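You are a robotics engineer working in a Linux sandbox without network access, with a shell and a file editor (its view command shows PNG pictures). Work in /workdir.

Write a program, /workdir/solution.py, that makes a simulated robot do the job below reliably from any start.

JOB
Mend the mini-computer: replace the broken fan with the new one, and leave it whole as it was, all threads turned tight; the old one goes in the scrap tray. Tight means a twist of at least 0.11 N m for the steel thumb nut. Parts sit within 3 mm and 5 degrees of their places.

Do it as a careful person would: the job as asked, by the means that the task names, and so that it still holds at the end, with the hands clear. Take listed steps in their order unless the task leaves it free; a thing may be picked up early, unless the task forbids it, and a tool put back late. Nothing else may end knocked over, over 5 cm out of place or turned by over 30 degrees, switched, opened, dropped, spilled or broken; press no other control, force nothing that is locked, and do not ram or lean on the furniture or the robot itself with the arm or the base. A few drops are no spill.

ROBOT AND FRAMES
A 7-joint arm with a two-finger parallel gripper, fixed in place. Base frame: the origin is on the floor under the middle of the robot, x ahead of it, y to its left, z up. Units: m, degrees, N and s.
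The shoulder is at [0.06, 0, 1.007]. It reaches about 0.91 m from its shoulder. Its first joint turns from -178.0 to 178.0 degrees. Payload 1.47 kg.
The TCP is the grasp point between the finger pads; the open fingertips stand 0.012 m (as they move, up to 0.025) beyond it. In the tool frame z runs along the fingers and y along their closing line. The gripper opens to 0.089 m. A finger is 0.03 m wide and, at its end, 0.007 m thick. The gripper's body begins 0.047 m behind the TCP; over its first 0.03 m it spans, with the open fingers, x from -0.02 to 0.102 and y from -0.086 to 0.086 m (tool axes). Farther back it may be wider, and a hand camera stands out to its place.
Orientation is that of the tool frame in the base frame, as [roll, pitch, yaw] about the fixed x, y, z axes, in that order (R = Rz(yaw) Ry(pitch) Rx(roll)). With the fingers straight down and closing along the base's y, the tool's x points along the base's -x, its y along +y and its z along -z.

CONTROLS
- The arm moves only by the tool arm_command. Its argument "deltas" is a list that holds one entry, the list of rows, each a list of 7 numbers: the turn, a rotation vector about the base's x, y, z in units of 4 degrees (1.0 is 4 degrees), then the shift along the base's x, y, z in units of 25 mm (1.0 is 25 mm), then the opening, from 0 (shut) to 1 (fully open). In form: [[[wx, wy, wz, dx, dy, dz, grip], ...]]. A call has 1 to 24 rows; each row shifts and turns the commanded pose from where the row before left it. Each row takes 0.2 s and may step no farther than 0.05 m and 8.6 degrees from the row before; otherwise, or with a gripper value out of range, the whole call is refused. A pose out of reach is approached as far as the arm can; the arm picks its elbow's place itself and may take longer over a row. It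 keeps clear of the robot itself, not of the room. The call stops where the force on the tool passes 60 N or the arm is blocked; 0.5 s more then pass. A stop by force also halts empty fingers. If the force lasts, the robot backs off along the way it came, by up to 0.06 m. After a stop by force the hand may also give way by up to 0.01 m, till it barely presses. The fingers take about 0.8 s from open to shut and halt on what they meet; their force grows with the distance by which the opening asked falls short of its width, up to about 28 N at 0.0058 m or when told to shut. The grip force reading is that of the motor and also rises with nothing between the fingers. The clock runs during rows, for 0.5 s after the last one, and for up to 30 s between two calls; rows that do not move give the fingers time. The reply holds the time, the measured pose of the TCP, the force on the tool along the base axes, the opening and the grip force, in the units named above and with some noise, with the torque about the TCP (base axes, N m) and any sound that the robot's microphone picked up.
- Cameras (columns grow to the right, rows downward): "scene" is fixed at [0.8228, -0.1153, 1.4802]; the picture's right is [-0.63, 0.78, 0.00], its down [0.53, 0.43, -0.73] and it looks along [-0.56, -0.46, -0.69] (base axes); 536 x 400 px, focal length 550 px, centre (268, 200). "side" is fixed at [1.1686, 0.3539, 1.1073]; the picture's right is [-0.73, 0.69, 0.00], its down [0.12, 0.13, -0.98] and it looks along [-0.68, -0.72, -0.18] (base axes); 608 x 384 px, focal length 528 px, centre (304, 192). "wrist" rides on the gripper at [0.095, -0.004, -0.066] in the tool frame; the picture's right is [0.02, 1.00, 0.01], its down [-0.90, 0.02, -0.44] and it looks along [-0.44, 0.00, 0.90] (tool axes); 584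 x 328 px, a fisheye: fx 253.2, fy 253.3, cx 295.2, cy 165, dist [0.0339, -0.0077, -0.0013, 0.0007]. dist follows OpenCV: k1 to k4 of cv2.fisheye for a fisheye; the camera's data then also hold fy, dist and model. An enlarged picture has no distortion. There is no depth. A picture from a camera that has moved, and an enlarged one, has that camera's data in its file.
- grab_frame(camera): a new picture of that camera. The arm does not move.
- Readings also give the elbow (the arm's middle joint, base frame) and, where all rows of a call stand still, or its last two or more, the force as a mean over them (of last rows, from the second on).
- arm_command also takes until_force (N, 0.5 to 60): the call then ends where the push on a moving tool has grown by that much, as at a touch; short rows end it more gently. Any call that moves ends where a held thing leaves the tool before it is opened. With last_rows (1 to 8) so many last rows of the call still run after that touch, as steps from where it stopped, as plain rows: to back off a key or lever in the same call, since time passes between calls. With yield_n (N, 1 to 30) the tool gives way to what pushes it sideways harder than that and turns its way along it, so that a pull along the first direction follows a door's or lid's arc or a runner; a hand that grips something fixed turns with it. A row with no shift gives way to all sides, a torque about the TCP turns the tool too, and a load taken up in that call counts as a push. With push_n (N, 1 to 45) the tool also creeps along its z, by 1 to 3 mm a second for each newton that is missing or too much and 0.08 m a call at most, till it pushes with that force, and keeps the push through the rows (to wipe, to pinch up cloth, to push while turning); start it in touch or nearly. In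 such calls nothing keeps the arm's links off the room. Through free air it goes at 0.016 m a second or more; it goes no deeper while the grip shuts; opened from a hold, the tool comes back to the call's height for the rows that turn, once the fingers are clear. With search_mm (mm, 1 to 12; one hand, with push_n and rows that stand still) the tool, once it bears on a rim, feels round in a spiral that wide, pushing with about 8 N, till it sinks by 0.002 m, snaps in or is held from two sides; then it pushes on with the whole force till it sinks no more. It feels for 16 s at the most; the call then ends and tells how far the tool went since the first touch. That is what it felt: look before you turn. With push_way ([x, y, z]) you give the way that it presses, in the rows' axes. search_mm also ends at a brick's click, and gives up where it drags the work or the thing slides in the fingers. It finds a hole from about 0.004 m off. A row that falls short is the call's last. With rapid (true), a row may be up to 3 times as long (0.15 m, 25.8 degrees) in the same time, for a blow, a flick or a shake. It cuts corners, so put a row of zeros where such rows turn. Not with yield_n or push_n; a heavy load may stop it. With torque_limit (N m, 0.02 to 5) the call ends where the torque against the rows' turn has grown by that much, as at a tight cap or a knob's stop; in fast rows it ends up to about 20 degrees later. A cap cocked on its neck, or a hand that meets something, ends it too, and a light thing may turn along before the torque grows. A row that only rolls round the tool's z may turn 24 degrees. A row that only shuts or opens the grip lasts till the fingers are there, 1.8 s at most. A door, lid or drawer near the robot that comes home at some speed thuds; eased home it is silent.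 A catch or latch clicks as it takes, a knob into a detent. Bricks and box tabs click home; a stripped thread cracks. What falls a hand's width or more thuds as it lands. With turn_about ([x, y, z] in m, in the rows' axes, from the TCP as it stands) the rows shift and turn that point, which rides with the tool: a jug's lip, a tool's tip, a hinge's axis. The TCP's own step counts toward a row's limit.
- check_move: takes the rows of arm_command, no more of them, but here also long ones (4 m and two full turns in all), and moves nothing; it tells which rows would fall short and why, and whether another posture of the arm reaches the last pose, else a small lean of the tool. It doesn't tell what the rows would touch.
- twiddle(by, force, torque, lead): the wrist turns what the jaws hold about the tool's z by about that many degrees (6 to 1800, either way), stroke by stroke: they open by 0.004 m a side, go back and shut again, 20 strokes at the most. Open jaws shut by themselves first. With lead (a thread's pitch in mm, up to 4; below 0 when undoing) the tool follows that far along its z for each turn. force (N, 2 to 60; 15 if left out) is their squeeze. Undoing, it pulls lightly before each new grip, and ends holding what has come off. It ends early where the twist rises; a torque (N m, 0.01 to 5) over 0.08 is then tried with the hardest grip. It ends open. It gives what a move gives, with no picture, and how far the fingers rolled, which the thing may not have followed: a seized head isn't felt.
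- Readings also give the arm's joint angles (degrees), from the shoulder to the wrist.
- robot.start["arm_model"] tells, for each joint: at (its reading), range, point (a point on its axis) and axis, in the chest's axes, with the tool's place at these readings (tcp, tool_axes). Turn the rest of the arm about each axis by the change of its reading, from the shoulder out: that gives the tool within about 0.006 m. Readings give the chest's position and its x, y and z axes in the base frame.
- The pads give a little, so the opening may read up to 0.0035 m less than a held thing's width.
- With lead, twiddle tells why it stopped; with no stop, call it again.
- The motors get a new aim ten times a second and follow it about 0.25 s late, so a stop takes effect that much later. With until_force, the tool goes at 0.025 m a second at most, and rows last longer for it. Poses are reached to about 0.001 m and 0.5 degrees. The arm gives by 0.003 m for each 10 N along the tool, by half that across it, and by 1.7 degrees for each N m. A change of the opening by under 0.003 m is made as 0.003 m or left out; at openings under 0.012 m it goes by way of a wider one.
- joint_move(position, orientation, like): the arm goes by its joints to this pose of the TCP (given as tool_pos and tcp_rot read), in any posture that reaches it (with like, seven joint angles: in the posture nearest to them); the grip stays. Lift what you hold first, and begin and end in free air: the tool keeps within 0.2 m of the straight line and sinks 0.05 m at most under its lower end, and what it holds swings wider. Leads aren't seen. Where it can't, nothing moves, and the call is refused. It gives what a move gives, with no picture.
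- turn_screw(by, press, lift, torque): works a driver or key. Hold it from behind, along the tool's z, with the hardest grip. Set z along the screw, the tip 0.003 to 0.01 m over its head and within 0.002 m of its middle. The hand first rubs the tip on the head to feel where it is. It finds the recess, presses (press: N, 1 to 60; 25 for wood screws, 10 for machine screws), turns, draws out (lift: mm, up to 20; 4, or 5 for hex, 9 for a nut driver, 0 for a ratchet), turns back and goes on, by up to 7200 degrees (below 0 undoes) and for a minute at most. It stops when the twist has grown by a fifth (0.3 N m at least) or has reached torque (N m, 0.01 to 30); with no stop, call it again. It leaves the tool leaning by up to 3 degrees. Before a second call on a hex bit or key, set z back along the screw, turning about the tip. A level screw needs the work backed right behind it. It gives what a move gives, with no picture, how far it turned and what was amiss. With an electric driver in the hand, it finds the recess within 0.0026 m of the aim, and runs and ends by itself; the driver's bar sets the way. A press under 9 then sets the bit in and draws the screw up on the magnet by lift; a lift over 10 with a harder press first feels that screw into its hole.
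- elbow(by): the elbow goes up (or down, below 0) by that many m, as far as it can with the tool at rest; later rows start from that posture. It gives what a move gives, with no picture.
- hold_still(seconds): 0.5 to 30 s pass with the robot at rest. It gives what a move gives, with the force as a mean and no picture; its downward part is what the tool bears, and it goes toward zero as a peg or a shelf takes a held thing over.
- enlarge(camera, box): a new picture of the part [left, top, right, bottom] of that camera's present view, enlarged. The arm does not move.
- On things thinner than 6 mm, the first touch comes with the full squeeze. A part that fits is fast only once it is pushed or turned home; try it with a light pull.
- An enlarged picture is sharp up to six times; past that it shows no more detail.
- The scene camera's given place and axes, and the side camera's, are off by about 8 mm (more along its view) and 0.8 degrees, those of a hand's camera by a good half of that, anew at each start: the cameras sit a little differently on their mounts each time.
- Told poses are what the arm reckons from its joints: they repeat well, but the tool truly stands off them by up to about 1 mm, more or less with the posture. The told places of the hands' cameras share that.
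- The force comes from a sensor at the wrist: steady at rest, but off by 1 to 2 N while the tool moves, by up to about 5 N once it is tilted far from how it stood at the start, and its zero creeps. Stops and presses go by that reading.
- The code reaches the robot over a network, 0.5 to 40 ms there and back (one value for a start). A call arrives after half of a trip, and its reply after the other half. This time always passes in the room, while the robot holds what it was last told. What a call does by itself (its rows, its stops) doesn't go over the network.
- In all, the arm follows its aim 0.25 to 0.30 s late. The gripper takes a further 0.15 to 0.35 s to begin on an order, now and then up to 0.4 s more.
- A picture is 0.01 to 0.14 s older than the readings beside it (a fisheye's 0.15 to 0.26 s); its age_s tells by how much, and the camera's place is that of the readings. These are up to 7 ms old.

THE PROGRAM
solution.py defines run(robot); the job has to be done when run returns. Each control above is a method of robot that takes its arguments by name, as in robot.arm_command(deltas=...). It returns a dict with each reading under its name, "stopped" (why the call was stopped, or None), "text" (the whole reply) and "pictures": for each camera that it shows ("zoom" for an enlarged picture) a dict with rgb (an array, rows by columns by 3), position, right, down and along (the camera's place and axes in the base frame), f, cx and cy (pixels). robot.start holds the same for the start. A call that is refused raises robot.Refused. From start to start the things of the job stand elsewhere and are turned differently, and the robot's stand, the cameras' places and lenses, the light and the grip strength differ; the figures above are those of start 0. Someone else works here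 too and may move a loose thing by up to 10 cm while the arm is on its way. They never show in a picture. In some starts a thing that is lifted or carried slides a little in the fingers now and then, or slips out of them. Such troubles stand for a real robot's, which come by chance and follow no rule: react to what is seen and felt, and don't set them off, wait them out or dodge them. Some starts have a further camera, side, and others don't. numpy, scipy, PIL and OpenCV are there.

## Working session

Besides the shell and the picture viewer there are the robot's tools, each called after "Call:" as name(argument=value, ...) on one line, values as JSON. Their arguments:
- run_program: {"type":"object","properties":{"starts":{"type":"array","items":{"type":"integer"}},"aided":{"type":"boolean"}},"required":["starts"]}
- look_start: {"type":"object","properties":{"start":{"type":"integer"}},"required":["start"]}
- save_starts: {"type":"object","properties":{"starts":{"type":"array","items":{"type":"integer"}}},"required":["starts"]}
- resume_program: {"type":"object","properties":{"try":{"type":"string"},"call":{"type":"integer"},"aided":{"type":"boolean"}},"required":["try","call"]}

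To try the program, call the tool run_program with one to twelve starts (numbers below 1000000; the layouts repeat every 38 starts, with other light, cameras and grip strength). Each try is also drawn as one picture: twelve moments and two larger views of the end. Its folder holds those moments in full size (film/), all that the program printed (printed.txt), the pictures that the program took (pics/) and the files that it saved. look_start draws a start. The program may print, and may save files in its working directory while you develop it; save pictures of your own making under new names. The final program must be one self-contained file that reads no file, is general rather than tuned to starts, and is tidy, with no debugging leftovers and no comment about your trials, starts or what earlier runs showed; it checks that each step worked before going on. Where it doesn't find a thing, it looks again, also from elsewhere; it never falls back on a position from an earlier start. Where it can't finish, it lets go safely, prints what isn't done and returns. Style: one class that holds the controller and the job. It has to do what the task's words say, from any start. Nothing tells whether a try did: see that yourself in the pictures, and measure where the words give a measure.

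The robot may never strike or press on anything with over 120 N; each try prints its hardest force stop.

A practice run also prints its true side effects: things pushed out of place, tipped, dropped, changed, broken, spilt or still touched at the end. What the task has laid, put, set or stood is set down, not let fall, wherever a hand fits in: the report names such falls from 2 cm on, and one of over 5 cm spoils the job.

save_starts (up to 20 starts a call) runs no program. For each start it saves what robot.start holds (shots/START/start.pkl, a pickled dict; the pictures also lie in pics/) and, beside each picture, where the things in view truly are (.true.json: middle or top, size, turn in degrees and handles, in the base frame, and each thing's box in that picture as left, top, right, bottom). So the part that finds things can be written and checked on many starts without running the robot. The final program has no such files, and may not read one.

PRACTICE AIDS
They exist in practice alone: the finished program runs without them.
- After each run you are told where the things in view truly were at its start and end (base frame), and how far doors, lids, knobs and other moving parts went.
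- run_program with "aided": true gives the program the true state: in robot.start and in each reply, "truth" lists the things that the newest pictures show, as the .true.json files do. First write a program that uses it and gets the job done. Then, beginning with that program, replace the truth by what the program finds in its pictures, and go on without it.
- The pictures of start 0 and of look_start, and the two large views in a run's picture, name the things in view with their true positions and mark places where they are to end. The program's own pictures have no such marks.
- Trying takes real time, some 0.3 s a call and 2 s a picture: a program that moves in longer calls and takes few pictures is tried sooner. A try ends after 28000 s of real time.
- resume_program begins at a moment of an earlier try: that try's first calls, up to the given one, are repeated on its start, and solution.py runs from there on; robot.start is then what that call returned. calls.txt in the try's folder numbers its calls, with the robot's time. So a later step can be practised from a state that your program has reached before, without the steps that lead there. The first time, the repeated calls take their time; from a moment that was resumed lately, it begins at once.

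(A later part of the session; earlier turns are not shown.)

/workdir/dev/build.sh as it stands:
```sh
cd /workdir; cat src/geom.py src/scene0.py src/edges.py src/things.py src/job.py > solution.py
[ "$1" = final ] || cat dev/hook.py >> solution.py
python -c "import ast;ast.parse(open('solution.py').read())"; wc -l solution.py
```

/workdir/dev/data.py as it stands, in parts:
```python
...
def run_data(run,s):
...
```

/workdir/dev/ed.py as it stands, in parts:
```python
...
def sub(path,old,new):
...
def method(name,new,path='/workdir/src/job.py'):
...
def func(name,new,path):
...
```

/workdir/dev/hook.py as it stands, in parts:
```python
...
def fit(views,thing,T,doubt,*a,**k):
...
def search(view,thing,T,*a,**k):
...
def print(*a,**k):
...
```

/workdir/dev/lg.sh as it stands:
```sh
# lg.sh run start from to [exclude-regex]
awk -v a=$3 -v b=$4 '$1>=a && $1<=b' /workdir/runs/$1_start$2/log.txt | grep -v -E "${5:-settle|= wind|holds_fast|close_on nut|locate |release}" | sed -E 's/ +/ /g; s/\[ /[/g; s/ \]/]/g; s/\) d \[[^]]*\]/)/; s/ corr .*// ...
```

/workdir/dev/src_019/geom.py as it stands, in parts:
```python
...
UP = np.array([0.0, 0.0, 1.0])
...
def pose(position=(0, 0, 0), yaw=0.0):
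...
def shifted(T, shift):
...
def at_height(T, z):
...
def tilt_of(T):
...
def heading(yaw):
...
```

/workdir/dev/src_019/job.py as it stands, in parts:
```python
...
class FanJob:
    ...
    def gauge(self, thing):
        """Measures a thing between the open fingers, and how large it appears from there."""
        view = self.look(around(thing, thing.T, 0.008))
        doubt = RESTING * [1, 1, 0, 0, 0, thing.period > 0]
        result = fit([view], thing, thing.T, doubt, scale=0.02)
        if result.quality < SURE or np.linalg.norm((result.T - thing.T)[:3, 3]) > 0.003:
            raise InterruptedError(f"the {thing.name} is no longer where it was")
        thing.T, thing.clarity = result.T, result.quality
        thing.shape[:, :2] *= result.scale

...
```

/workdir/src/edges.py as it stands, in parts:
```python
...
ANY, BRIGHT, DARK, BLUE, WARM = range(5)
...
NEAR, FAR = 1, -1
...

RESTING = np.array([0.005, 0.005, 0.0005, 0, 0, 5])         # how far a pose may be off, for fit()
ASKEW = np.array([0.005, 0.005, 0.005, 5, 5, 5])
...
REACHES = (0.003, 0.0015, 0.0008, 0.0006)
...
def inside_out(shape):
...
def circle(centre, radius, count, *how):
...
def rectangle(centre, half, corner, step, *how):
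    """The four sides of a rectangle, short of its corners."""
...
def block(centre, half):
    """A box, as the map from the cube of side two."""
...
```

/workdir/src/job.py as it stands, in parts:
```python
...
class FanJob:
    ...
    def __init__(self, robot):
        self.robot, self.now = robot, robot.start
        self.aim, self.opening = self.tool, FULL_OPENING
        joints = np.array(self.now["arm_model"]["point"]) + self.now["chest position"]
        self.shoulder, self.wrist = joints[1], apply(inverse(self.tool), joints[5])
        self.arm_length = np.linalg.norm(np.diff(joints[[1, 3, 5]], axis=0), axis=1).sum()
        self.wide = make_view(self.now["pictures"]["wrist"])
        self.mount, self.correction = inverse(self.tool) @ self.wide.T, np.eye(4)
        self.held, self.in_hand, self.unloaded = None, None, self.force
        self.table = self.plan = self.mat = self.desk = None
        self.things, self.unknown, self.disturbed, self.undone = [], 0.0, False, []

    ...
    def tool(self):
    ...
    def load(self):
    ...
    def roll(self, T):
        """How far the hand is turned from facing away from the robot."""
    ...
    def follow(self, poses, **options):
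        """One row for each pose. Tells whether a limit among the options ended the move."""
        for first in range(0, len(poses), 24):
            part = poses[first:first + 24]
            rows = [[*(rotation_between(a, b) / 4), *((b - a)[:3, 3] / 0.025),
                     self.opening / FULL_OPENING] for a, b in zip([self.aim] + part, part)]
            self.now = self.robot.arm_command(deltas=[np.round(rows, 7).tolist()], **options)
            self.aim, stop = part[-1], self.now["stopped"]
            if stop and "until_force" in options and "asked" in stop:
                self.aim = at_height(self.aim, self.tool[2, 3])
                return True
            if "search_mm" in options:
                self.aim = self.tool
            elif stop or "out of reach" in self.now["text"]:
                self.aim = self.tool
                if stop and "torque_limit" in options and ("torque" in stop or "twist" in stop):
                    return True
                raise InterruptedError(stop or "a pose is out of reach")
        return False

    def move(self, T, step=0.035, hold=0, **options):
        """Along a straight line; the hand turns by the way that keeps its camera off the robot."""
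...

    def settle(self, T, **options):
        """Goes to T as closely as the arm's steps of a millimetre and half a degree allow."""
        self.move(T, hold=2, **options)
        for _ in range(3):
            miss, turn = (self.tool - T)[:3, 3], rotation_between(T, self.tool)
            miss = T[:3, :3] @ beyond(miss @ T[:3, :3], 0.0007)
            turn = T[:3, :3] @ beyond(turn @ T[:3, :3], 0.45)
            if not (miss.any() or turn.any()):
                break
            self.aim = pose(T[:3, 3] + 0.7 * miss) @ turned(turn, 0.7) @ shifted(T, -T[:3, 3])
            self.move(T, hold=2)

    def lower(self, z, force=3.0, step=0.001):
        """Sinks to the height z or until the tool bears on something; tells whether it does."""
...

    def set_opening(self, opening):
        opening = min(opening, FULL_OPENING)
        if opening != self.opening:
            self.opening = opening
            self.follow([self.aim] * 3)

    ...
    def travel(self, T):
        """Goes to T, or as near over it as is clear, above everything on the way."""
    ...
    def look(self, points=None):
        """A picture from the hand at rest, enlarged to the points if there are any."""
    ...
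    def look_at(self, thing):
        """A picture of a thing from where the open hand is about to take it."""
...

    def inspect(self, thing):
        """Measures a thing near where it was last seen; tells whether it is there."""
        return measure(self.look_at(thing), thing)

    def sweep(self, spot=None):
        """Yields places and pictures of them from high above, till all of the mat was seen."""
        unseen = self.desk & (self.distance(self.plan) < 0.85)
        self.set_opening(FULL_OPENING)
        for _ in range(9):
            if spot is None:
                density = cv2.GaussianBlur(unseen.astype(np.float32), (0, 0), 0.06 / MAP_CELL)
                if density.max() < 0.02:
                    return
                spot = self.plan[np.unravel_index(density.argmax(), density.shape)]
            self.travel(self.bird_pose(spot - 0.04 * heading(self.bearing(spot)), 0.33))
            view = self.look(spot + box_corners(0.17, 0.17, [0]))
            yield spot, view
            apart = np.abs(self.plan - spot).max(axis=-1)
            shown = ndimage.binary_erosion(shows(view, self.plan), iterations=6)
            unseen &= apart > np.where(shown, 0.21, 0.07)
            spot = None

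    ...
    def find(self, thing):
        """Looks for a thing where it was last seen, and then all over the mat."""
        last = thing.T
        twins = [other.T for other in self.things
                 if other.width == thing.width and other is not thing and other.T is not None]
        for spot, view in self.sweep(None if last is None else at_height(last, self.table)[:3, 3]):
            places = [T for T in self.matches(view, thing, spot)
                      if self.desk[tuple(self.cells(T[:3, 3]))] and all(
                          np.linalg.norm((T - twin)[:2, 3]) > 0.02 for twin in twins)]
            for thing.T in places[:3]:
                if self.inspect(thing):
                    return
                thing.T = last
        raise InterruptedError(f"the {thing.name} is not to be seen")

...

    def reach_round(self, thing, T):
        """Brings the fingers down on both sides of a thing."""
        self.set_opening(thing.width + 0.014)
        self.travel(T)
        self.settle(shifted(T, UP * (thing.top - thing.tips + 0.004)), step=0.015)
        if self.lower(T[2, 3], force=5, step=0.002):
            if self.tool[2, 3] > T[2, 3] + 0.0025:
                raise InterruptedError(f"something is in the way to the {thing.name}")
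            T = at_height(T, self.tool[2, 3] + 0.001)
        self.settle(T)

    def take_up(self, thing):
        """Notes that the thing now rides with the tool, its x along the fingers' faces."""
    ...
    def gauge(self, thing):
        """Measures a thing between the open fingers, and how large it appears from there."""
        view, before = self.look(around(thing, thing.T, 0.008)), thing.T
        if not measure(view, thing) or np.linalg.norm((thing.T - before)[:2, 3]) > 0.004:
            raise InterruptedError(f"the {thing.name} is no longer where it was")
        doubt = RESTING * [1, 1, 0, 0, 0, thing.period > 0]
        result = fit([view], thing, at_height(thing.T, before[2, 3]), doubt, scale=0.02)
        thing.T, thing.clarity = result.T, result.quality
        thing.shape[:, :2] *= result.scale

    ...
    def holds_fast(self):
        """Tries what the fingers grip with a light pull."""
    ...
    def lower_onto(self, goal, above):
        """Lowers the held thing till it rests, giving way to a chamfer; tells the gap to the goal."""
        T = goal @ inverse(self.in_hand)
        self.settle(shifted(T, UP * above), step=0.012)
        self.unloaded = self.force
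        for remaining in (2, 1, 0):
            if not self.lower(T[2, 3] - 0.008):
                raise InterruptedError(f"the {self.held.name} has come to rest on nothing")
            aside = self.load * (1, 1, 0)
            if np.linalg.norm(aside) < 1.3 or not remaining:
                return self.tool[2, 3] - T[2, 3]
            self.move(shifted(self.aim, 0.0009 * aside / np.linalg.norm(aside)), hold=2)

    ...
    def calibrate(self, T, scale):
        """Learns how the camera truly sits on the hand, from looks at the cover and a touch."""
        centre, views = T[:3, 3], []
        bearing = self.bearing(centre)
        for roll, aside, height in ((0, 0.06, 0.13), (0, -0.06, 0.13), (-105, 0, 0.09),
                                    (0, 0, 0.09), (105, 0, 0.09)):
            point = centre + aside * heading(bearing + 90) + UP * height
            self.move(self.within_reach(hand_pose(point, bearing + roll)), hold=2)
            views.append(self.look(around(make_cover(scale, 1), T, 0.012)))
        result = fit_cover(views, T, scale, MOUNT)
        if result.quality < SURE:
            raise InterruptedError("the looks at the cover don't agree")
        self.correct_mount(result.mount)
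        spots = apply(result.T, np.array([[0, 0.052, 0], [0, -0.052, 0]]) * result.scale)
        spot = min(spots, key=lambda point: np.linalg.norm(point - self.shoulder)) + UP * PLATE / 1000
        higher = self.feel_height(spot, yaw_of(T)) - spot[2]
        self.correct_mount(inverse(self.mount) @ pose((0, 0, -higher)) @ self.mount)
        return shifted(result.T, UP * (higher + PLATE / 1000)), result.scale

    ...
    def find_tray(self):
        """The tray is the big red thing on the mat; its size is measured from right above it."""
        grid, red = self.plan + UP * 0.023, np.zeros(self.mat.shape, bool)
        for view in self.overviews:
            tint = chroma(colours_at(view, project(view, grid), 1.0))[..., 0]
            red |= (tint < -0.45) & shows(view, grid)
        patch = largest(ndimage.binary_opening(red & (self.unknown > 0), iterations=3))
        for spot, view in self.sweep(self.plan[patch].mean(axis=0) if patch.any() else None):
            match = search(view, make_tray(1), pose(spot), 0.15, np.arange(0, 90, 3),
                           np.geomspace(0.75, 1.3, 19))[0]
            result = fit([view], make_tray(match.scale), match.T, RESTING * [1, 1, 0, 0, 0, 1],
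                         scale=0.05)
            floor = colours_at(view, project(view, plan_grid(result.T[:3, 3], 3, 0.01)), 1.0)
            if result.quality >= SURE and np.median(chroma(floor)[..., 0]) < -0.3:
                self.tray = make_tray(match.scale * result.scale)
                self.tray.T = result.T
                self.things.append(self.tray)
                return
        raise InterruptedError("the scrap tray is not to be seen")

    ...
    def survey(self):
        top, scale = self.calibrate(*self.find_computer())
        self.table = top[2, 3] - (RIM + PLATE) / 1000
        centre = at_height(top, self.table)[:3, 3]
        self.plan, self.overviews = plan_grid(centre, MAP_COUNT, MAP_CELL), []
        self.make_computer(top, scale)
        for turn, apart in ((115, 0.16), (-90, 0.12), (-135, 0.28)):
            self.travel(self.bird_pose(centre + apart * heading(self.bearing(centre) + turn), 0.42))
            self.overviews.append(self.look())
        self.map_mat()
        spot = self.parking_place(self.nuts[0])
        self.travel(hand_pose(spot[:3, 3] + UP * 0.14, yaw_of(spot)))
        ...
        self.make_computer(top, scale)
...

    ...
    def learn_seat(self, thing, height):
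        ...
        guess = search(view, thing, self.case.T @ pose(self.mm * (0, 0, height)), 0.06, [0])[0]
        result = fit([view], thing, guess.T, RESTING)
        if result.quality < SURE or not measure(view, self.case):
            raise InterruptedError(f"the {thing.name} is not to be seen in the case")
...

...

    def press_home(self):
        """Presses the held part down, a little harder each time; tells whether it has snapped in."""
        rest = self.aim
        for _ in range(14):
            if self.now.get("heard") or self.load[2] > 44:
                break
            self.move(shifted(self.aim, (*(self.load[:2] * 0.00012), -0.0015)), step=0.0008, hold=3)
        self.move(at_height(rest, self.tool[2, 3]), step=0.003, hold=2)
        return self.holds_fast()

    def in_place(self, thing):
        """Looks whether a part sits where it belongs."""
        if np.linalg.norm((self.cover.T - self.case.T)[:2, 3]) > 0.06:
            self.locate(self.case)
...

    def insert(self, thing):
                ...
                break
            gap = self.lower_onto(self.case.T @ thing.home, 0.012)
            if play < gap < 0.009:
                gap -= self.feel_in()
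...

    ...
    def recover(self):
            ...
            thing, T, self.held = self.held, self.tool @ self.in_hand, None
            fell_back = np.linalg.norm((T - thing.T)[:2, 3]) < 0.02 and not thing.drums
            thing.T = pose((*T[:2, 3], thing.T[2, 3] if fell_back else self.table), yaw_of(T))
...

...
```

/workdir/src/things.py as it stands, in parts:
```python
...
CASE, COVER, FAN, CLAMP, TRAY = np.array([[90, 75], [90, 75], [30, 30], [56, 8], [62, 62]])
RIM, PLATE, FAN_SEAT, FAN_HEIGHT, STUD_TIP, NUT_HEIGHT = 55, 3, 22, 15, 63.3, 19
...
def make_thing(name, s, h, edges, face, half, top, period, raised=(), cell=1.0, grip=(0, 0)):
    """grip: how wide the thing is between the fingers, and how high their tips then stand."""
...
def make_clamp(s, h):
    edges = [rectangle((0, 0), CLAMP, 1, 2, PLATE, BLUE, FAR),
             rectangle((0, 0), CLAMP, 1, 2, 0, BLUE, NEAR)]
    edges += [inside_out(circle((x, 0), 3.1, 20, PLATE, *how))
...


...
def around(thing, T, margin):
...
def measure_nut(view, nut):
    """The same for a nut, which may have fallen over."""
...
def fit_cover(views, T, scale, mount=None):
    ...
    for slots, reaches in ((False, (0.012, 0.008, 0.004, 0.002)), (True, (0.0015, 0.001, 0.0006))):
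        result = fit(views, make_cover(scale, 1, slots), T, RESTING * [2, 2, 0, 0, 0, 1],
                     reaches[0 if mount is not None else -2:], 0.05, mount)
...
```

View /workdir/v/a.png

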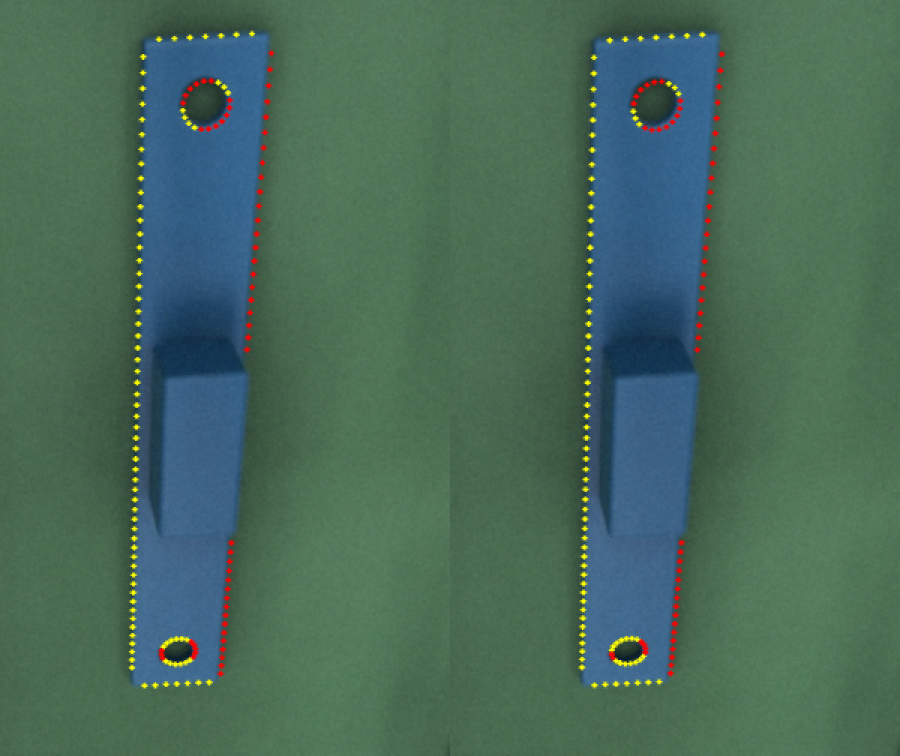

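```bash
cd /workdir && cat > /tmp/t.py <<'E'
exec(open('/workdir/dev/data.py').read())
items=[]
for d in sorted(glob.glob('runs/019_*')+glob.glob('runs/026_*')+glob.glob('runs/027_*')):
    run,s=d[5:8],d.split('start')[1]
    try: D=run_data(run,s)
    except Exception as e: continue
    seen=set()
    for f in D['fits']:
        n=f['views'][0][0]
        if f['name']=='clamp' and f['by'] in('measure','learn_seat') and n not in seen and f['q']>0.5 and tilt_of(f['T'])<0.1:
            seen.add(n)
            if len(seen)<=5: items.append((run,s,n,D['view'](*f['views'][0]),f['T'],f['mm']))
print(len(items))
def mk(s,h,r,half=CLAMP,hole=3.1):
    edges = [rectangle((0, 0), half-r, 1, 2, PLATE-r, BLUE, FAR, r), rectangle((0, 0), half-r, 1, 2, r, BLUE, NEAR, r)]
    edges += [inside_out(circle((x, 0), hole, 20, PLATE, *how)) for x in (48, -48) for how in ((ANY, FAR), (BRIGHT, NEAR))]
    return make_thing("clamp", s, h, edges, PLATE, CLAMP, 15.5, 180,[block((0, 0, 9), (14, 6, 6.5))], grip=(12, 5))
for r,half in ((0,CLAMP),(0.5,CLAMP),(0.8,CLAMP),(1.1,CLAMP),(1.4,CLAMP),(0.8,CLAMP-[0,.1]),(0.8,CLAMP+[.3,0]),(1.1,CLAMP+[.3,0]),(1.1,CLAMP+[.3,0.1])):
    R=[fit([v],mk(mm[0]*1000,mm[2]*1000,r,half),T,RESTING*[1,1,0,0,0,1],scale=0.01) for _,_,_,v,T,mm in items]
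    q=np.array([x.quality for x in R]); print(r,half,'mean %.3f'%q.mean(),np.sort(q)[:8],'scale %.4f'%np.mean([x.scale for x in R]))
E
python /tmp/t.py
```

```text
72
0 [56  8] mean 0.861 [0.61 0.65 0.71 0.73 0.75 0.77 0.78 0.79] scale 0.9961
0.5 [56  8] mean 0.887 [0.72 0.76 0.77 0.78 0.8  0.8  0.81 0.81] scale 0.9976
0.8 [56  8] mean 0.887 [0.67 0.76 0.77 0.8  0.8  0.81 0.81 0.82] scale 0.9983
1.1 [56  8] mean 0.884 [0.7  0.71 0.78 0.79 0.79 0.79 0.79 0.79] scale 0.9991
1.4 [56  8] mean 0.878 [0.68 0.76 0.77 0.78 0.78 0.79 0.79 0.8 ] scale 0.9997
0.8 [56.   7.9] mean 0.885 [0.68 0.75 0.77 0.79 0.79 0.81 0.82 0.82] scale 1.0007
0.8 [56.3  8. ] mean 0.893 [0.7  0.76 0.76 0.76 0.81 0.81 0.81 0.81] scale 0.9966
1.1 [56.3  8. ] mean 0.894 [0.7  0.71 0.75 0.78 0.8  0.81 0.81 0.82] scale 0.9976
1.1 [56.3  8.1] mean 0.892 [0.65 0.7  0.73 0.78 0.79 0.79 0.81 0.81] scale 0.9958
```

```bash
cd /workdir && grep -E "## " runs/027_start31/log.txt | cut -c1-160 | head; for f in runs/019_start{2,12,14,37,10}/log.txt runs/027_start5/log.txt; do echo $f; grep -E "## .*(pop|snap|click)" $f | cut -c1-110; done
cat > solution.py <<'E'
import numpy as np
def run(robot):
    f0=np.array([-0.3,-0.1,-0.25]); F=np.zeros(3)
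    for i in range(40):
        d=np.r_[F[:2]*0.0002,-0.0015]/0.025/2
        r=robot.arm_command(deltas=[[[0,0,0,*d,0]]*2+[[0]*7]*3])
        F=np.array(r.get('mean force',r['contact_force']))-f0
        if i%2==0 or r.get('heard'): print(i,r['tool_pos'],F.round(1),r['torque'],r.get('heard'),r['stopped'])
        if r.get('heard') or F[2]>46: break
E
```

```text
 620.8     ## 366 arm_command pop None [0.26, -0.6759, 0.7449] [-0.3, 0.2, -0.6] 0.0112
1019.1    ## 646 arm_command None stopped in row 4: it sank and bears again, or is held from two sides; the commanded pose is now the measured one [0.2597, -0.6
1150.8    ## 734 arm_command None stopped in row 4: it sank and bears again, or is held from two sides; the commanded pose is now the measured one [0.259, -0.68
1244.0    ## 798 arm_command None stopped in row 4: it sank and bears again, or is held from two sides; the commanded pose is now the measured one [0.2612, -0.6
1290.4    ## 828 arm_command None stopped in row 4: it sank and bears again, or is held from two sides; the commanded pose is now the measured one [0.262, -0.68
1469.1    ## 949 arm_command None stopped in row 4: it sank and bears again, or is held from two sides; the commanded pose is now the measured one [0.2608, -0.6
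1513.9    ## 978 arm_command None stopped in row 4: it sank and bears again, or is held from two sides; the commanded pose is now the measured one [0.2614, -0.6
1559.1    ## 1007 arm_command None stopped in row 4: it sank and bears again, or is held from two sides; the commanded pose is now the measured one [0.2603, -0.
1602.1    ## 1036 arm_command None stopped in row 4: it sank and bears again, or is held from two sides; the commanded pose is now the measured one [0.2612, -0.
runs/019_start2/log.txt
 519.5    ## 340 arm_command pop None [0.3941, -0.5937, 0.7679] [0.0, 0.3, 0.3] 0.0111
runs/019_start12/log.txt
 582.2    ## 375 arm_command pop None [0.467, -0.5038, 0.8861] [-0.3, 0.5, -0.6] 0.012
runs/019_start14/log.txt
 488.2    ## 320 arm_command pop None [0.3584, -0.4994, 0.8351] [0.0, -0.4, 0.8] 0.0108
runs/019_start37/log.txt
 779.3    ## 440 arm_command pop None [0.5133, -0.5557, 0.7479] [-0.4, -0.7, 0.2] 0.0108
runs/019_start10/log.txt
 498.2    ## 323 arm_command pop None [0.4347, -0.5206, 0.8833] [0.3, 0.4, 0.2] 0.0131
 665.4    ## 445 arm_command snap None [0.4338, -0.5208, 0.8679] [0.7, -1.0, 6.1] 0.0128
runs/027_start5/log.txt
 556.7     ## 363 arm_command pop None [0.2716, -0.5351, 0.7817] [0.0, -0.1, -0.5] 0.0104
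 724.2    ## 488 arm_command snap stopped in row 15: the force on the tool changed by as much as was asked; th
```

Call:
resume_program(try="027_start31", call=497, aided=true)

```text
start 31: the program ran to its end; ended at 836 s after 22 calls; force stops 0; side effects: mc clamp is still touched; picture: runs/028_start31/film.png
truly, at the start (base frame, m): new fan middle [0.293, -0.521, 0.67], turned 1.0 degrees; vented cover middle [0.239, -0.682, 0.73], turned -166.0 degrees; steel thumb nut middle [0.293, -0.611, 0.731], turned -56.0 degrees; steel thumb nut middle [0.186, -0.753, 0.731], turned -14.0 degrees; scrap top [0.017, -0.67, 0.666], turned -140.0 degrees; mini computer middle [0.239, -0.682, 0.694], turned -166.0 degrees; scrap tray middle [0.017, -0.67, 0.674], turned -140.0 degrees; black plug middle [-0.207, -0.464, 0.668], turned -94.0 degrees
truly, at the end (base frame, m): new fan middle [0.259, -0.677, 0.691], turned 104.0 degrees; vented cover middle [0.439, -0.57, 0.674], turned 179.0 degrees; blue fan clamp middle [0.26, -0.677, 0.707], turned -166.0 degrees; steel thumb nut middle [0.199, -0.547, 0.672], turned -7.0 degrees; steel thumb nut middle [0.127, -0.57, 0.672], turned -62.0 degrees; mini computer middle [0.24, -0.682, 0.694], turned -166.0 degrees; scrap tray middle [0.017, -0.672, 0.674], turned -140.0 degrees; leaflet middle [0.206, -0.934, 0.787], turned 161.0 degrees
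0 [0.2596, -0.6774, 0.7311] [0.8 2.5 5. ] [0.03, 0.22, -0.01] None None
2 [0.2597, -0.6774, 0.7308] [0.5 2.8 8.3] [0.05, 0.32, -0.02] None None
4 [0.2599, -0.6773, 0.7308] [-0.7  3.4 11.9] [0.13, 0.36, -0.02] None None
6 [0.2598, -0.6773, 0.7307] [ 0.1  3.1 14.5] [0.14, 0.38, -0.02] None None
8 [0.2598, -0.6773, 0.7307] [-0.4  3.8 17.8] [0.15, 0.34, -0.02] None None
10 [0.2599, -0.6773, 0.7306] [-0.8  3.  21.7] [0.21, 0.34, 0.02] None None
12 [0.2599, -0.6772, 0.7306] [-1.3  3.8 25.2] [0.21, 0.3, 0.01] None None
14 [0.2597, -0.6771, 0.7307] [-0.7  3.7 28.6] [0.21, 0.29, -0.02] None None
16 [0.2596, -0.677, 0.7306] [-1.1  2.8 31.2] [0.23, 0.26, 0.0] None None
18 [0.2595, -0.6769, 0.7305] [-0.5  3.  34. ] [0.23, 0.14, 0.01] None None
20 [0.2594, -0.6768, 0.7303] [-1.2  4.3 37.7] [0.19, 0.12, -0.01] None None
21 [0.2593, -0.6764, 0.7295] [-1.4  3.8 39. ] [0.27, 0.1, -0.01] snap None
```

```bash
cd /workdir && for s in 2 12 14 37; do echo == $s; awk '/install clamp/{c=1} /install cover/{c=0} c' runs/019_start$s/log.txt | grep -E " \. |##|holds_fast|press_home|feel_in|lower_onto" | sed -E 's/ +/ /g' | cut -c1-130; done
```

```text
== 2
 683.5 = lower_onto (393.0 -592.3 722.0 y-0.8 t0.0) 0.0120 -> 0.0017 tool (394.0 -592.8 753.3 y-0.9 t0.4) F[0.1 0.6 0.7] Tq[-0.03,
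 683.5 . 458 [0.3942, -0.5929, 0.7531] [-0.07, 1.25, 3.22] [0.02, 0.17, -0.02] 0.0111
 685.1 . 459 [0.3944, -0.5929, 0.753] [-0.58, 2.19, 4.91] [0.12, 0.19, -0.03] 0.0111
 686.7 . 460 [0.3944, -0.5929, 0.7529] [-0.07, 2.35, 7.05] [0.11, 0.23, -0.04] 0.0111
 688.3 . 461 [0.3944, -0.5929, 0.7529] [-0.65, 3.51, 8.8] [0.14, 0.21, -0.05] 0.0111
 689.9 . 462 [0.3945, -0.5929, 0.7529] [-1.61, 5.32, 11.77] [0.17, 0.29, -0.05] 0.0111
 691.5 . 463 [0.3947, -0.5927, 0.7529] [-1.7, 4.14, 12.63] [0.19, 0.31, -0.03] 0.0111
 693.2 . 464 [0.3946, -0.5927, 0.7529] [-1.14, 4.35, 14.72] [0.23, 0.33, -0.04] 0.0111
 694.8 . 465 [0.3946, -0.5927, 0.7529] [-1.66, 5.3, 16.24] [0.24, 0.35, -0.05] 0.0111
 696.4 . 466 [0.3947, -0.5927, 0.7529] [-2.41, 5.18, 18.45] [0.23, 0.34, -0.03] 0.0111
 698.2 . 467 [0.3946, -0.5926, 0.7528] [-1.63, 5.0, 19.1] [0.19, 0.32, 0.01] 0.0111
 700.0 . 468 [0.3946, -0.5926, 0.7527] [-2.84, 5.88, 21.41] [0.18, 0.31, -0.02] 0.0111
 701.7 . 469 [0.3946, -0.5925, 0.7526] [-2.08, 5.6, 22.16] [0.19, 0.32, -0.04] 0.0111
 703.5 . 470 [0.3946, -0.5925, 0.7525] [-2.25, 4.53, 23.1] [0.17, 0.26, -0.02] 0.0111
 705.3 . 471 [0.3945, -0.5924, 0.7524] [-1.85, 4.98, 25.38] [0.17, 0.24, -0.01] 0.0111
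 706.9 . 472 [0.3943, -0.5928, 0.7532] [0.44, 0.72, 3.08] [-0.06, 0.13, -0.01] 0.0111
 709.6 = press_home -> None tool (394.3 -592.8 753.2 y-0.9 t0.5) F[0.44 0.72 3.08] Tq[-0.06, 0.13, -0.01] w11.1 ff28
== 12
 747.2 = lower_onto (465.6 -502.7 839.9 y0.7 t0.0) 0.0120 -> 0.0014 tool (466.8 -503.0 873.0 y0.2 t0.7) F[-0.4 0.7 0.1] Tq[-0.09, 
 747.2 . 498 [0.4669, -0.5031, 0.8728] [-0.44, 1.22, 2.27] [-0.11, 0.11, 0.0] 0.012
 748.8 . 499 [0.467, -0.5031, 0.8727] [-0.88, 1.82, 3.77] [0.02, 0.15, 0.0] 0.012
 750.3 . 500 [0.4671, -0.5031, 0.8726] [-1.63, 2.8, 6.3] [0.05, 0.21, -0.01] 0.012
 751.9 . 501 [0.4672, -0.5031, 0.8726] [-2.26, 3.6, 7.86] [0.11, 0.27, -0.01] 0.012
 753.4 . 502 [0.4671, -0.5031, 0.8725] [-1.55, 2.45, 9.8] [0.1, 0.29, 0.0] 0.012
 755.0 . 503 [0.4672, -0.5031, 0.8725] [-1.99, 3.12, 11.23] [0.05, 0.32, -0.01] 0.012
 756.5 . 504 [0.4671, -0.5031, 0.8725] [-2.09, 4.66, 13.88] [0.11, 0.34, -0.01] 0.012
 758.1 . 505 [0.4669, -0.5031, 0.8722] [-2.16, 3.26, 14.75] [0.13, 0.3, -0.01] 0.012
 759.6 . 506 [0.4669, -0.5032, 0.8722] [-2.29, 4.65, 17.21] [0.15, 0.33, 0.0] 0.012
 761.2 . 507 [0.4669, -0.503, 0.8721] [-2.51, 3.46, 17.81] [0.09, 0.31, 0.0] 0.012
 762.7 . 508 [0.4668, -0.5031, 0.872] [-2.75, 4.95, 20.1] [0.09, 0.32, 0.02] 0.012
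 764.3 . 509 [0.4668, -0.5029, 0.8719] [-2.85, 3.47, 20.77] [0.05, 0.28, 0.0] 0.012
 766.0 . 510 [0.4668, -0.5029, 0.8718] [-3.99, 4.87, 23.42] [0.02, 0.25, 0.01] 0.012
 767.6 . 511 [0.4668, -0.5028, 0.8717] [-2.98, 3.34, 24.03] [0.01, 0.28, 0.02] 0.012
 769.3 . 512 [0.4669, -0.5032, 0.8724] [-1.25, 2.35, 3.04] [-0.18, 0.05, -0.01] 0.012
 771.7 = press_home -> None tool (466.9 -503.2 872.4 y0.2 t0.8) F[-1.25 2.35 3.04] Tq[-0.18, 0.05, -0.01] w12.0 ff28
== 14
 645.8 = lower_onto (357.9 -499.5 789.9 y2.7 t0.0) 0.0120 -> 0.0010 tool (357.7 -499.3 820.7 y2.8 t0.3) F[-0.3 -0.2 1.6] Tq[0.02, 
 645.8 . 436 [0.358, -0.4995, 0.8205] [-0.49, 0.25, 3.86] [0.09, 0.12, -0.02] 0.0108
 647.3 . 437 [0.3579, -0.4994, 0.8204] [-0.06, -0.34, 5.2] [0.06, 0.16, -0.01] 0.0108
 648.9 . 438 [0.3581, -0.4995, 0.8203] [-0.81, 1.23, 8.59] [0.14, 0.26, -0.03] 0.0108
 650.5 . 439 [0.3581, -0.4995, 0.8203] [-1.2, 1.76, 10.17] [0.19, 0.29, -0.04] 0.0108
 652.0 . 440 [0.3582, -0.4995, 0.8202] [-2.24, 3.35, 13.54] [0.2, 0.4, -0.05] 0.0108
 653.6 . 441 [0.3582, -0.4995, 0.8202] [-2.86, 4.28, 15.39] [0.21, 0.34, -0.06] 0.0108
 655.2 . 442 [0.3582, -0.4995, 0.8202] [-2.55, 3.72, 17.82] [0.22, 0.35, -0.05] 0.0108
 657.0 . 443 [0.3581, -0.4994, 0.8202] [-1.71, 2.44, 18.61] [0.22, 0.36, -0.03] 0.0108
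 658.5 . 444 [0.3582, -0.4993, 0.8201] [-3.62, 3.33, 21.96] [0.21, 0.36, -0.01] 0.0108
 660.1 . 445 [0.3582, -0.4993, 0.8201] [-3.47, 4.9, 23.78] [0.26, 0.35, -0.06] 0.0108
 661.9 . 446 [0.3582, -0.4993, 0.8201] [-4.08, 3.84, 26.29] [0.26, 0.35, -0.02] 0.0108
 663.6 . 447 [0.3581, -0.4992, 0.82] [-2.78, 3.63, 27.19] [0.22, 0.32, -0.04] 0.0108
 665.4 . 448 [0.3581, -0.4992, 0.8199] [-3.99, 5.48, 30.65] [0.25, 0.34, -0.07] 0.0108
 667.0 . 449 [0.3581, -0.4991, 0.8198] [-4.19, 3.98, 31.37] [0.2, 0.24, -0.02] 0.0108
 668.8 . 450 [0.358, -0.4994, 0.8204] [-0.49, 0.75, 4.19] [-0.08, 0.06, -0.02] 0.0108
 671.1 = press_home -> None tool (358.0 -499.4 820.4 y2.8 t0.4) F[-0.49 0.75 4.19] Tq[-0.08, 0.06, -0.02] w10.8 ff28
== 37
 940.0 = lower_onto (520.0 -553.4 700.7 y20.6 t0.0) 0.0120 -> 0.0007 tool (513.1 -555.7 735.8 y20.6 t14.9) F[0. 0. 0.6] Tq[0.07, -
 940.0 . 557 [0.5132, -0.5558, 0.7358] [0.08, 1.99, 3.07] [0.1, 0.06, 0.05] 0.0108
 941.6 . 558 [0.5133, -0.556, 0.7358] [-0.83, 1.79, 4.31] [0.02, 0.13, 0.02] 0.0108
 943.4 . 559 [0.5133, -0.5559, 0.7357] [-0.44, 1.9, 6.37] [0.08, 0.13, 0.04] 0.0108
 945.0 . 560 [0.5133, -0.5559, 0.7357] [-1.03, 2.81, 7.9] [0.03, 0.16, 0.04] 0.0108
 946.5 . 561 [0.5134, -0.5559, 0.7357] [-2.33, 4.39, 10.79] [0.05, 0.25, 0.05] 0.0108
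 948.1 . 562 [0.5133, -0.5559, 0.7356] [-1.2, 3.39, 11.21] [0.08, 0.29, 0.05] 0.0108
 949.9 . 563 [0.5134, -0.5558, 0.7356] [-2.47, 3.73, 13.63] [0.11, 0.25, 0.06] 0.0108
 951.5 . 564 [0.5134, -0.5558, 0.7356] [-3.29, 4.67, 15.11] [0.12, 0.3, 0.06] 0.0108
 953.0 . 565 [0.5134, -0.5558, 0.7356] [-2.53, 4.28, 16.96] [0.15, 0.34, 0.05] 0.0108
 954.8 . 566 [0.5134, -0.5558, 0.7355] [-1.15, 2.97, 17.52] [0.16, 0.28, 0.05] 0.0108
 956.5 . 567 [0.5133, -0.5558, 0.7355] [-2.55, 4.74, 20.41] [0.17, 0.31, 0.06] 0.0108
 958.1 . 568 [0.5133, -0.5557, 0.7355] [-1.44, 2.35, 20.67] [0.18, 0.29, 0.08] 0.0108
 959.9 . 569 [0.5133, -0.5557, 0.7354] [-2.95, 4.19, 23.59] [0.15, 0.29, 0.05] 0.0108
 961.4 . 570 [0.5132, -0.5557, 0.735] [-2.72, 4.24, 25.42] [0.22, 0.31, 0.06] 0.0108
 963.2 . 571 [0.513, -0.556, 0.7355] [0.07, 0.68, 3.02] [-0.03, -0.09, 0.02] 0.0108
 965.8 = press_home -> None tool (513.0 -556.0 735.5 y20.7 t15.4) F[0.07 0.68 3.02] Tq[-0.03, -0.09, 0.02] w10.8 ff28
```

```bash
cd /workdir
cat > /tmp/e.py <<'E'
exec(open('/workdir/dev/ed.py').read())
sub(TH,'''    edges = [rectangle((0, 0), CLAMP, 1, 2, PLATE, BLUE, FAR),
             rectangle((0, 0), CLAMP, 1, 2, 0, BLUE, NEAR)]''','''    edges = [rectangle((0, 0), CLAMP - 0.6, 0.5, 2, PLATE - 0.6, BLUE, FAR, 0.6),
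             rectangle((0, 0), CLAMP - 0.6, 0.5, 2, 0.6, BLUE, NEAR, 0.6)]''')
sub(ED,'''RESTING = np.array([0.005, 0.005, 0.0005, 0, 0, 5])         # how far a pose may be off, for fit()''',
'''RESTING = np.array([0.005, 0.005, 0, 0, 0, 5])              # how far a pose may be off, for fit()''')
func('measure','''
def measure(view, thing, second=None):
    """Renews a resting thing's pose from a view; tells whether it was found near the old one.

    A second view, from elsewhere, shows whether it lies askew or at another height.
    """
    if thing.drums:
        return measure_nut(view, thing)
    step = np.degrees(1.5 * thing.cell / np.hypot(*thing.half))
    guess = search(view, thing, thing.T, thing.half[0], np.arange(-6, 7) * step)[0]
    stayed, strayed = (fit([view], thing, T, RESTING, scale=0.005) for T in (thing.T, guess.T))
    result = stayed if stayed.found > 0.94 * strayed.found else strayed
    if second is not None:
        result = fit([view, second], thing, result.T, ASKEW, (0.006, 0.004, *REACHES), scale=0.01)
        flat = pose((*result.T[:2, 3], thing.T[2, 3]), yaw_of(result.T))
        if -0.006 < np.max((around(thing, result.T, 0) - around(thing, flat, 0))[:, 2]) < 0.003:
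            result = fit([view, second], thing, flat, RESTING, scale=0.005)
    if result.quality >= thing.sure:
        thing.T = result.T
    return result.quality >= thing.sure
''',TH)
sub(TH,'RESTING * [2, 2, 0, 0, 0, 1]','RESTING * [2, 2, 0, 0, 0, 1]')
method('inspect','''
    def inspect(self, thing):
        """Measures a thing near where it was last seen; tells whether it is there."""
        for _ in range(3):
            before, view = thing.T, self.look_at(thing)
            seen = measure(view, thing)
            if apart(before, thing.T) < 0.01:
                break
        if thing.drums or not thing.width:
            return seen
        aside = heading(yaw_of(self.aim) + 90)
        self.travel(shifted(self.aim, 0.06 * aside * np.sign(self.roll(self.aim) + 1e-6)))
        return measure(view, thing, self.look(around(thing, thing.T, 0.015)))
''')
func('yaw_of','''
def apart(A, B):
    """The level distance between two poses."""
    return np.linalg.norm((A - B)[:2, 3])


def yaw_of(T):
    return np.degrees(np.arctan2(T[1, 0], T[0, 0]))
''',GE)
s=open(J).read()
s=s.replace('np.linalg.norm((T - twin)[:2, 3])','apart(T, twin)').replace('np.linalg.norm((thing.T - before)[:2, 3])','apart(thing.T, before)').replace('np.linalg.norm((self.cover.T - self.case.T)[:2, 3])','apart(self.cover.T, self.case.T)').replace('np.linalg.norm((T - thing.T)[:2, 3])','apart(T, thing.T)')
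s=s.replace('''            apart = np.abs(self.plan - spot).max(axis=-1)
''','').replace('unseen &= apart > np.where','unseen &= np.abs(self.plan - spot).max(axis=-1) > np.where')
s=s.replace('for turn, apart in ((115','for turn, aside in ((115').replace('centre + apart * heading','centre + aside * heading')
open(J,'w').write(s)
sub(J,'''RESTING * [1, 1, 0, 0, 0, 1],
                         scale=0.05)''','RESTING, scale=0.05)')
sub(J,'''        result = fit([view], thing, guess.T, RESTING)
''','''        result = fit([view], thing, guess.T, RESTING, scale=0.005)
''')
sub(J,'''    def settle(self, T, **options):''','''    def settle(self, T):''')
sub(J,'''        self.move(T, hold=2, **options)
''','''        self.move(T, hold=2)
''')
sub(J,'''    def set_opening(self, opening):''','''    def approach(self, T):
        """Comes down to T from right above it; tells whether the way was free."""
        self.move(at_height(T, self.aim[2, 3]), step=0.012)
        if self.lower(T[2, 3], force=5, step=0.004):
            return False
        self.settle(T)
        return True

    def set_opening(self, opening):''')
method('reach_round','''
    def reach_round(self, thing, T):
        """Brings the fingers down on both sides of a thing."""
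        self.set_opening(thing.width + 0.014)
        self.travel(T)
        depth = thing.top - thing.tips
        if not self.approach(shifted(T, UP * (depth + 0.004))) or self.lower(T[2, 3], step=0.002):
            if self.tool[2, 3] > T[2, 3] + depth / 3:
                raise InterruptedError(f"something is in the way to the {thing.name}")
            T = at_height(T, self.tool[2, 3] + 0.0035)
        self.settle(T)
''')
sub(J,'''        self.settle(shifted(T, UP * above), step=0.012)
''','''        if not self.approach(shifted(T, UP * above)):
            return self.tool[2, 3] - T[2, 3]
''')
sub(J,'''        """Lowers the held thing till it rests, giving way to a chamfer; tells the gap to the goal."""''','''        """Lowers the held thing till it rests, giving way to a chamfer; tells the gap that is left."""''')
sub(J,'''        result = fit([view], thing, at_height(thing.T, before[2, 3]), doubt, scale=0.02)''','''        result = fit([view], thing, thing.T, doubt, scale=0.02)''')
method('press_home','''
    def press_home(self):
        """Presses the held part down, ever harder and straight; tells whether it has snapped in."""
        rest = self.aim
        for _ in range(40):
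            if self.now.get("heard") or self.load[2] > 51:
                break
            self.move(shifted(self.aim, (*(self.load[:2] * 0.0002), -0.0015)), step=0.0008, hold=3)
        self.move(at_height(rest, self.tool[2, 3]), step=0.003, hold=2)
        return self.holds_fast()
''')
E
python /tmp/e.py && sh dev/build.sh && python dev/lint.py && grep -n "RESTING" src/*.py
```

```text
1675 solution.py
no such attr set()
long lines [203, 502, 552, 1033, 1122, 1136, 1175, 1446]
src/edges.py:13:RESTING = np.array([0.005, 0.005, 0, 0, 0, 5])              # how far a pose may be off, for fit()
src/job.py:266:        return [fit([view], thing, guess.T, RESTING).T
src/job.py:363:        doubt = RESTING * [1, 1, 0, 0, 0, thing.period > 0]
src/job.py:575:            result = fit([view], make_tray(match.scale), match.T, RESTING, scale=0.05)
src/job.py:743:                       RESTING * [1, 1, 0, 0, 0, 0], (0.0005, 0.0004))
src/job.py:803:        result = fit([view], thing, guess.T, RESTING, scale=0.005)
src/things.py:120:    stayed, strayed = (fit([view], thing, T, RESTING, scale=0.005) for T in (thing.T, guess.T))
src/things.py:126:            result = fit([view, second], thing, flat, RESTING, scale=0.005)
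src/things.py:138:        result = fit([view], nut, guess.T, RESTING * [1, 1, 0, 0, 0, posture == LYING], scale=0.01)
src/things.py:149:        result = fit(views, make_cover(scale, 1, slots), T, RESTING * [2, 2, 0, 0, 0, 1],
```

```bash
cd /workdir && cat > /tmp/e.py <<'E'
exec(open('/workdir/dev/ed.py').read())
sub(J,'''            self.aim, stop = part[-1], self.now["stopped"]
''','''            self.aim, stop = part[-1], self.now["stopped"]
            self.snapped |= "snap" in (self.now.get("heard") or "")
''')
sub(J,'''        self.held, self.in_hand, self.unloaded = None, None, self.force
''','''        self.held, self.in_hand, self.unloaded, self.snapped = None, None, self.force, False
''')
sub(J,'if self.now.get("heard") or self.load[2] > 51:','if self.snapped or self.load[2] > 51:')
sub(J,'''            gap = self.lower_onto(self.case.T @ thing.home, 0.012)
''','''            self.snapped = False
            gap = self.lower_onto(self.case.T @ thing.home, 0.012)
''')
E
python /tmp/e.py && sh dev/build.sh && python dev/lint.py
```

```text
1677 solution.py
no such attr set()
long lines [203, 502, 552, 1034, 1123, 1137, 1176, 1447]
```

Call:
run_program(starts=[3,14], aided=true)

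```text
start 3: the program ran to its end; ended at 1211 s after 830 calls; force stops 0; side effects: none; picture: runs/029_start3/film.png
truly, at the start (base frame, m): new fan middle [0.163, -0.367, 0.686], turned -69.0 degrees; vented cover middle [0.33, -0.533, 0.74], turned 169.0 degrees; steel thumb nut middle [0.413, -0.489, 0.741], turned 68.0 degrees; steel thumb nut middle [0.248, -0.577, 0.741], turned 84.0 degrees; scrap top [0.123, -0.492, 0.683], turned 161.0 degrees; mini computer middle [0.33, -0.533, 0.708], turned 169.0 degrees
truly, at the end (base frame, m): new fan middle [0.351, -0.535, 0.705], turned -10.0 degrees; vented cover middle [0.33, -0.532, 0.74], turned 169.0 degrees; steel thumb nut middle [0.412, -0.487, 0.74], turned -97.0 degrees; steel thumb nut middle [0.248, -0.576, 0.74], turned -83.0 degrees; broken fan middle [0.123, -0.49, 0.69], turned 71.0 degrees; scrap top [0.123, -0.492, 0.683], turned 161.0 degrees; mini computer middle [0.33, -0.531, 0.708], turned 170.0 degrees; scrap tray middle [0.123, -0.492, 0.692], turned 161.0 degrees; leaflet middle [0.284, -0.819, 0.803], turned 164.0 degrees; white plug middle [-0.056, -0.396, 0.684], turned -70.0 degrees
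Done.
t 1211.4 calls 830

start 14: the program ran to its end; ended at 1177 s after 788 calls; force stops 0; side effects: none; picture: runs/029_start14/film.png
truly, at the start (base frame, m): new fan middle [-0.005, -0.445, 0.761], turned 29.0 degrees; vented cover middle [0.339, -0.5, 0.819], turned -177.0 degrees; steel thumb nut middle [0.402, -0.444, 0.82], turned -177.0 degrees; steel thumb nut middle [0.275, -0.556, 0.82], turned -177.0 degrees; scrap top [0.127, -0.585, 0.758], turned -177.0 degrees; black plug middle [-0.134, -0.402, 0.76], turned -84.0 degrees; scrap tray middle [0.127, -0.585, 0.765], turned -177.0 degrees; white plug middle [-0.153, -0.524, 0.76], turned -68.0 degrees
truly, at the end (base frame, m): new fan middle [0.355, -0.5, 0.782], turned 92.0 degrees; vented cover middle [0.335, -0.501, 0.819], turned -177.0 degrees; steel thumb nut middle [0.399, -0.445, 0.82], turned -66.0 degrees; steel thumb nut middle [0.272, -0.557, 0.82], turned -62.0 degrees; broken fan middle [0.127, -0.585, 0.765], turned 93.0 degrees; scrap top [0.127, -0.585, 0.758], turned -177.0 degrees; mini computer middle [0.336, -0.501, 0.785], turned -177.0 degrees; scrap tray middle [0.127, -0.585, 0.765], turned -177.0 degrees; leaflet middle [0.402, -0.787, 0.879], turned -164.0 degrees
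Done.
t 1177.0 calls 788
```

```bash
cd /workdir && cat > dev/sum.py <<'E'
# sum.py RUN.. : one line per try: snap force, twists, stereo errors, case drift
import sys,glob,re,numpy as np
for run in sys.argv[1:]:
  for d in sorted(glob.glob(f'/workdir/runs/{run}_*'),key=lambda d:int(d.split('start')[1])):
    L=open(d+'/log.txt').read().split('\n'); T='\n'.join(L)
    snap=[re.findall(r'\[([^\]]*)\] [\d.]+$',l)[0].split(',')[2] for l in L if '##' in l and 'snap' in l]
    snd=[l.split()[4] for l in L if '## ' in l and 'REACH' not in l and l.split()[4]!='None']
    tw=re.findall(r'turn_hard nut -> ([-\d.]+)',T)
    gaps=re.findall(r'= lower_onto \S+ \S+ \S+ \S+ \S+ ([\d.]+) -> ([-\d.]+)',T)
    st=[]
    for l in L:
        m=re.search(r'fit (\D+) \[\d+, \d+\] q([\d.]+) .* t([\d.]+)\) d .*TRUE d\[(.*?)\]',l)
        if m and m[1]!='nut' and float(m[3])>0: st.append((abs(float(m[4].split()[2])),float(m[3]),float(m[2]),m[1]))
    print(d.split('/')[-1],'snap',snap,snd,'tw',' '.join(t[1:4] for t in tw),'gaps',' '.join('%.0f'%(float(g)*1000) for a,g in gaps),'feel',T.count('= feel_in'),'find',T.count(' find '),'| dz',max(st)[::3] if st else '','t',max(s[1] for s in st) if st else '','q',min((s[2],s[3]) for s in st) if st else '')
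E
python dev/sum.py 029; sh dev/lg.sh 029 14 0 2000 | grep -E "fit (clamp|cover|new fan|broken fan) \[[0-9]+, [0-9]+\]" | cut -c1-120
```

```text
029_start3 snap [' 11.7'] ['pop', 'snap'] tw .20 .19 gaps -1 -0 0 -0 0 4 1 -0 4 4 feel 1 find 1 | dz (1.1, 'broken fan') t 2.1 q (0.78, 'clamp')
029_start14 snap [' 35.3'] ['pop', 'snap'] tw .21 .22 gaps -1 -1 0 0 -0 4 0 0 3 3 feel 1 find 1 | dz (1.3, 'broken fan') t 1.3 q (0.84, 'clamp')
 99.9 fit new fan [63, 67] q1.00 n392 (-4.4 -445.2 752.9 y-60.7 t0.1) TRUE d[-0.6 0.2 1.1] dy -0.3
 99.9 fit new fan [63, 67] q0.80 n314 (-5.3 -445.5 754.2 y-60.7) TRUE d[0.3 0.5 -0.2] dy -0.3
 109.3 fit cover [71, 74] q0.95 n715 (337.9 -500.1 807.2 y2.5 t0.2) TRUE d[1.1 0.1 0.8] dy 0.5
 109.3 fit cover [71, 74] q0.94 n709 (338.3 -500.0 808.0 y2.5) TRUE d[0.7 -0. -0.] dy 0.5
 278.2 fit cover [181, 184] q0.95 n720 (338.1 -500.3 807.6 y2.5 t0.2) TRUE d[-0.1 0.3 0.4] dy 0.5
 278.2 fit cover [181, 184] q0.96 n723 (338.3 -500.2 808.0 y2.5) TRUE d[-0.3 0.2 -0.] dy 0.5
 451.7 fit cover [295, 298] q0.95 n716 (338.5 -499.9 807.9 y2.5 t0.2) TRUE d[0.5 -0.1 0.1] dy 0.5
 451.7 fit cover [295, 298] q0.95 n717 (338.6 -499.9 808.0 y2.5) TRUE d[0.4 -0.1 -0.] dy 0.5
 503.2 fit clamp [337, 340] q0.84 n259 (358.0 -498.9 789.5 y2.4 t1.3) TRUE d[-0. -0.1 0.5] dy 0.6
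 503.2 fit clamp [337, 340] q0.76 n235 (358.4 -498.7 790.4 y2.6) TRUE d[-0.4 -0.3 -0.4] dy 0.4
 555.2 fit broken fan [380, 383] q0.97 n379 (358.0 -497.9 775.0 y2.7 t0.3) TRUE d[0. -0.1 0.] dy 0.3
 555.2 fit broken fan [380, 383] q0.96 n376 (358.5 -497.7 775.7 y2.7) TRUE d[-0.5 -0.3 -0.7] dy 0.3
 610.2 fit broken fan [418, 421] q1.00 n392 (126.9 -584.6 756.7 y-87.1 t0.1) TRUE d[0.1 -0.4 1.3] dy 0.1
 610.2 fit broken fan [418, 421] q0.74 n289 (126.8 -585.7 758.2 y-87.1) TRUE d[0.2 0.7 -0.2] dy 0.1
 623.1 fit new fan [429, 432] q1.00 n392 (-4.4 -445.0 753.5 y-60.7 t0.2) TRUE d[-0.6 0. 0.5] dy -0.3
 623.1 fit new fan [429, 432] q0.98 n383 (-4.1 -445.4 754.2 y-60.7) TRUE d[-0.9 0.4 -0.2] dy -0.3
 690.1 fit new fan [468, 471] q0.97 n379 (355.0 -500.1 774.6 y2.1 t0.4) TRUE d[0. 0.1 0.4] dy -0.1
 690.1 fit new fan [468, 471] q0.71 n277 (355.9 -499.9 775.7 y2.0) TRUE d[-0.9 -0.1 -0.7] dy 0.0
 698.5 fit clamp [477, 480] q0.88 n272 (282.3 -372.3 753.9 y2.5 t0.7) TRUE d[-0.3 0.3 0.1] dy 0.5
 698.5 fit clamp [477, 480] q0.87 n268 (282.4 -372.2 754.2 y2.8) TRUE d[-0.4 0.2 -0.2] dy 0.2
 787.3 fit cover [540, 543] q0.96 n724 (530.3 -452.2 754.5 y2.7 t0.1) TRUE d[-0.3 0.2 -0.5] dy 0.3
 787.3 fit cover [540, 543] q0.96 n726 (530.1 -452.2 754.2 y2.7) TRUE d[-0.1 0.2 -0.2] dy 0.3
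 835.4 fit cover [577, 580] q0.94 n710 (334.7 -501.9 807.1 y2.7 t0.2) TRUE d[0.3 -0.1 0.9] dy 0.3
 835.4 fit cover [577, 580] q0.88 n668 (335.2 -501.8 808.0 y2.7) TRUE d[-0.2 -0.2 -0.] dy 0.3
 840.5 fit cover [583, 586] q0.93 n705 (334.8 -501.9 807.7 y2.8 t0.2) TRUE d[0.2 -0.1 0.3] dy 0.2
 840.5 fit cover [583, 586] q0.90 n680 (335.0 -501.9 808.0 y2.8) TRUE d[0. -0.1 -0.] dy 0.2
1013.7 fit cover [688, 691] q0.94 n706 (334.6 -501.2 807.8 y2.9 t0.2) TRUE d[0.4 0.2 0.2] dy 0.1
1013.7 fit cover [688, 691] q0.93 n703 (334.7 -501.2 808.0 y2.9) TRUE d[0.3 0.2 -0.] dy 0.1
```

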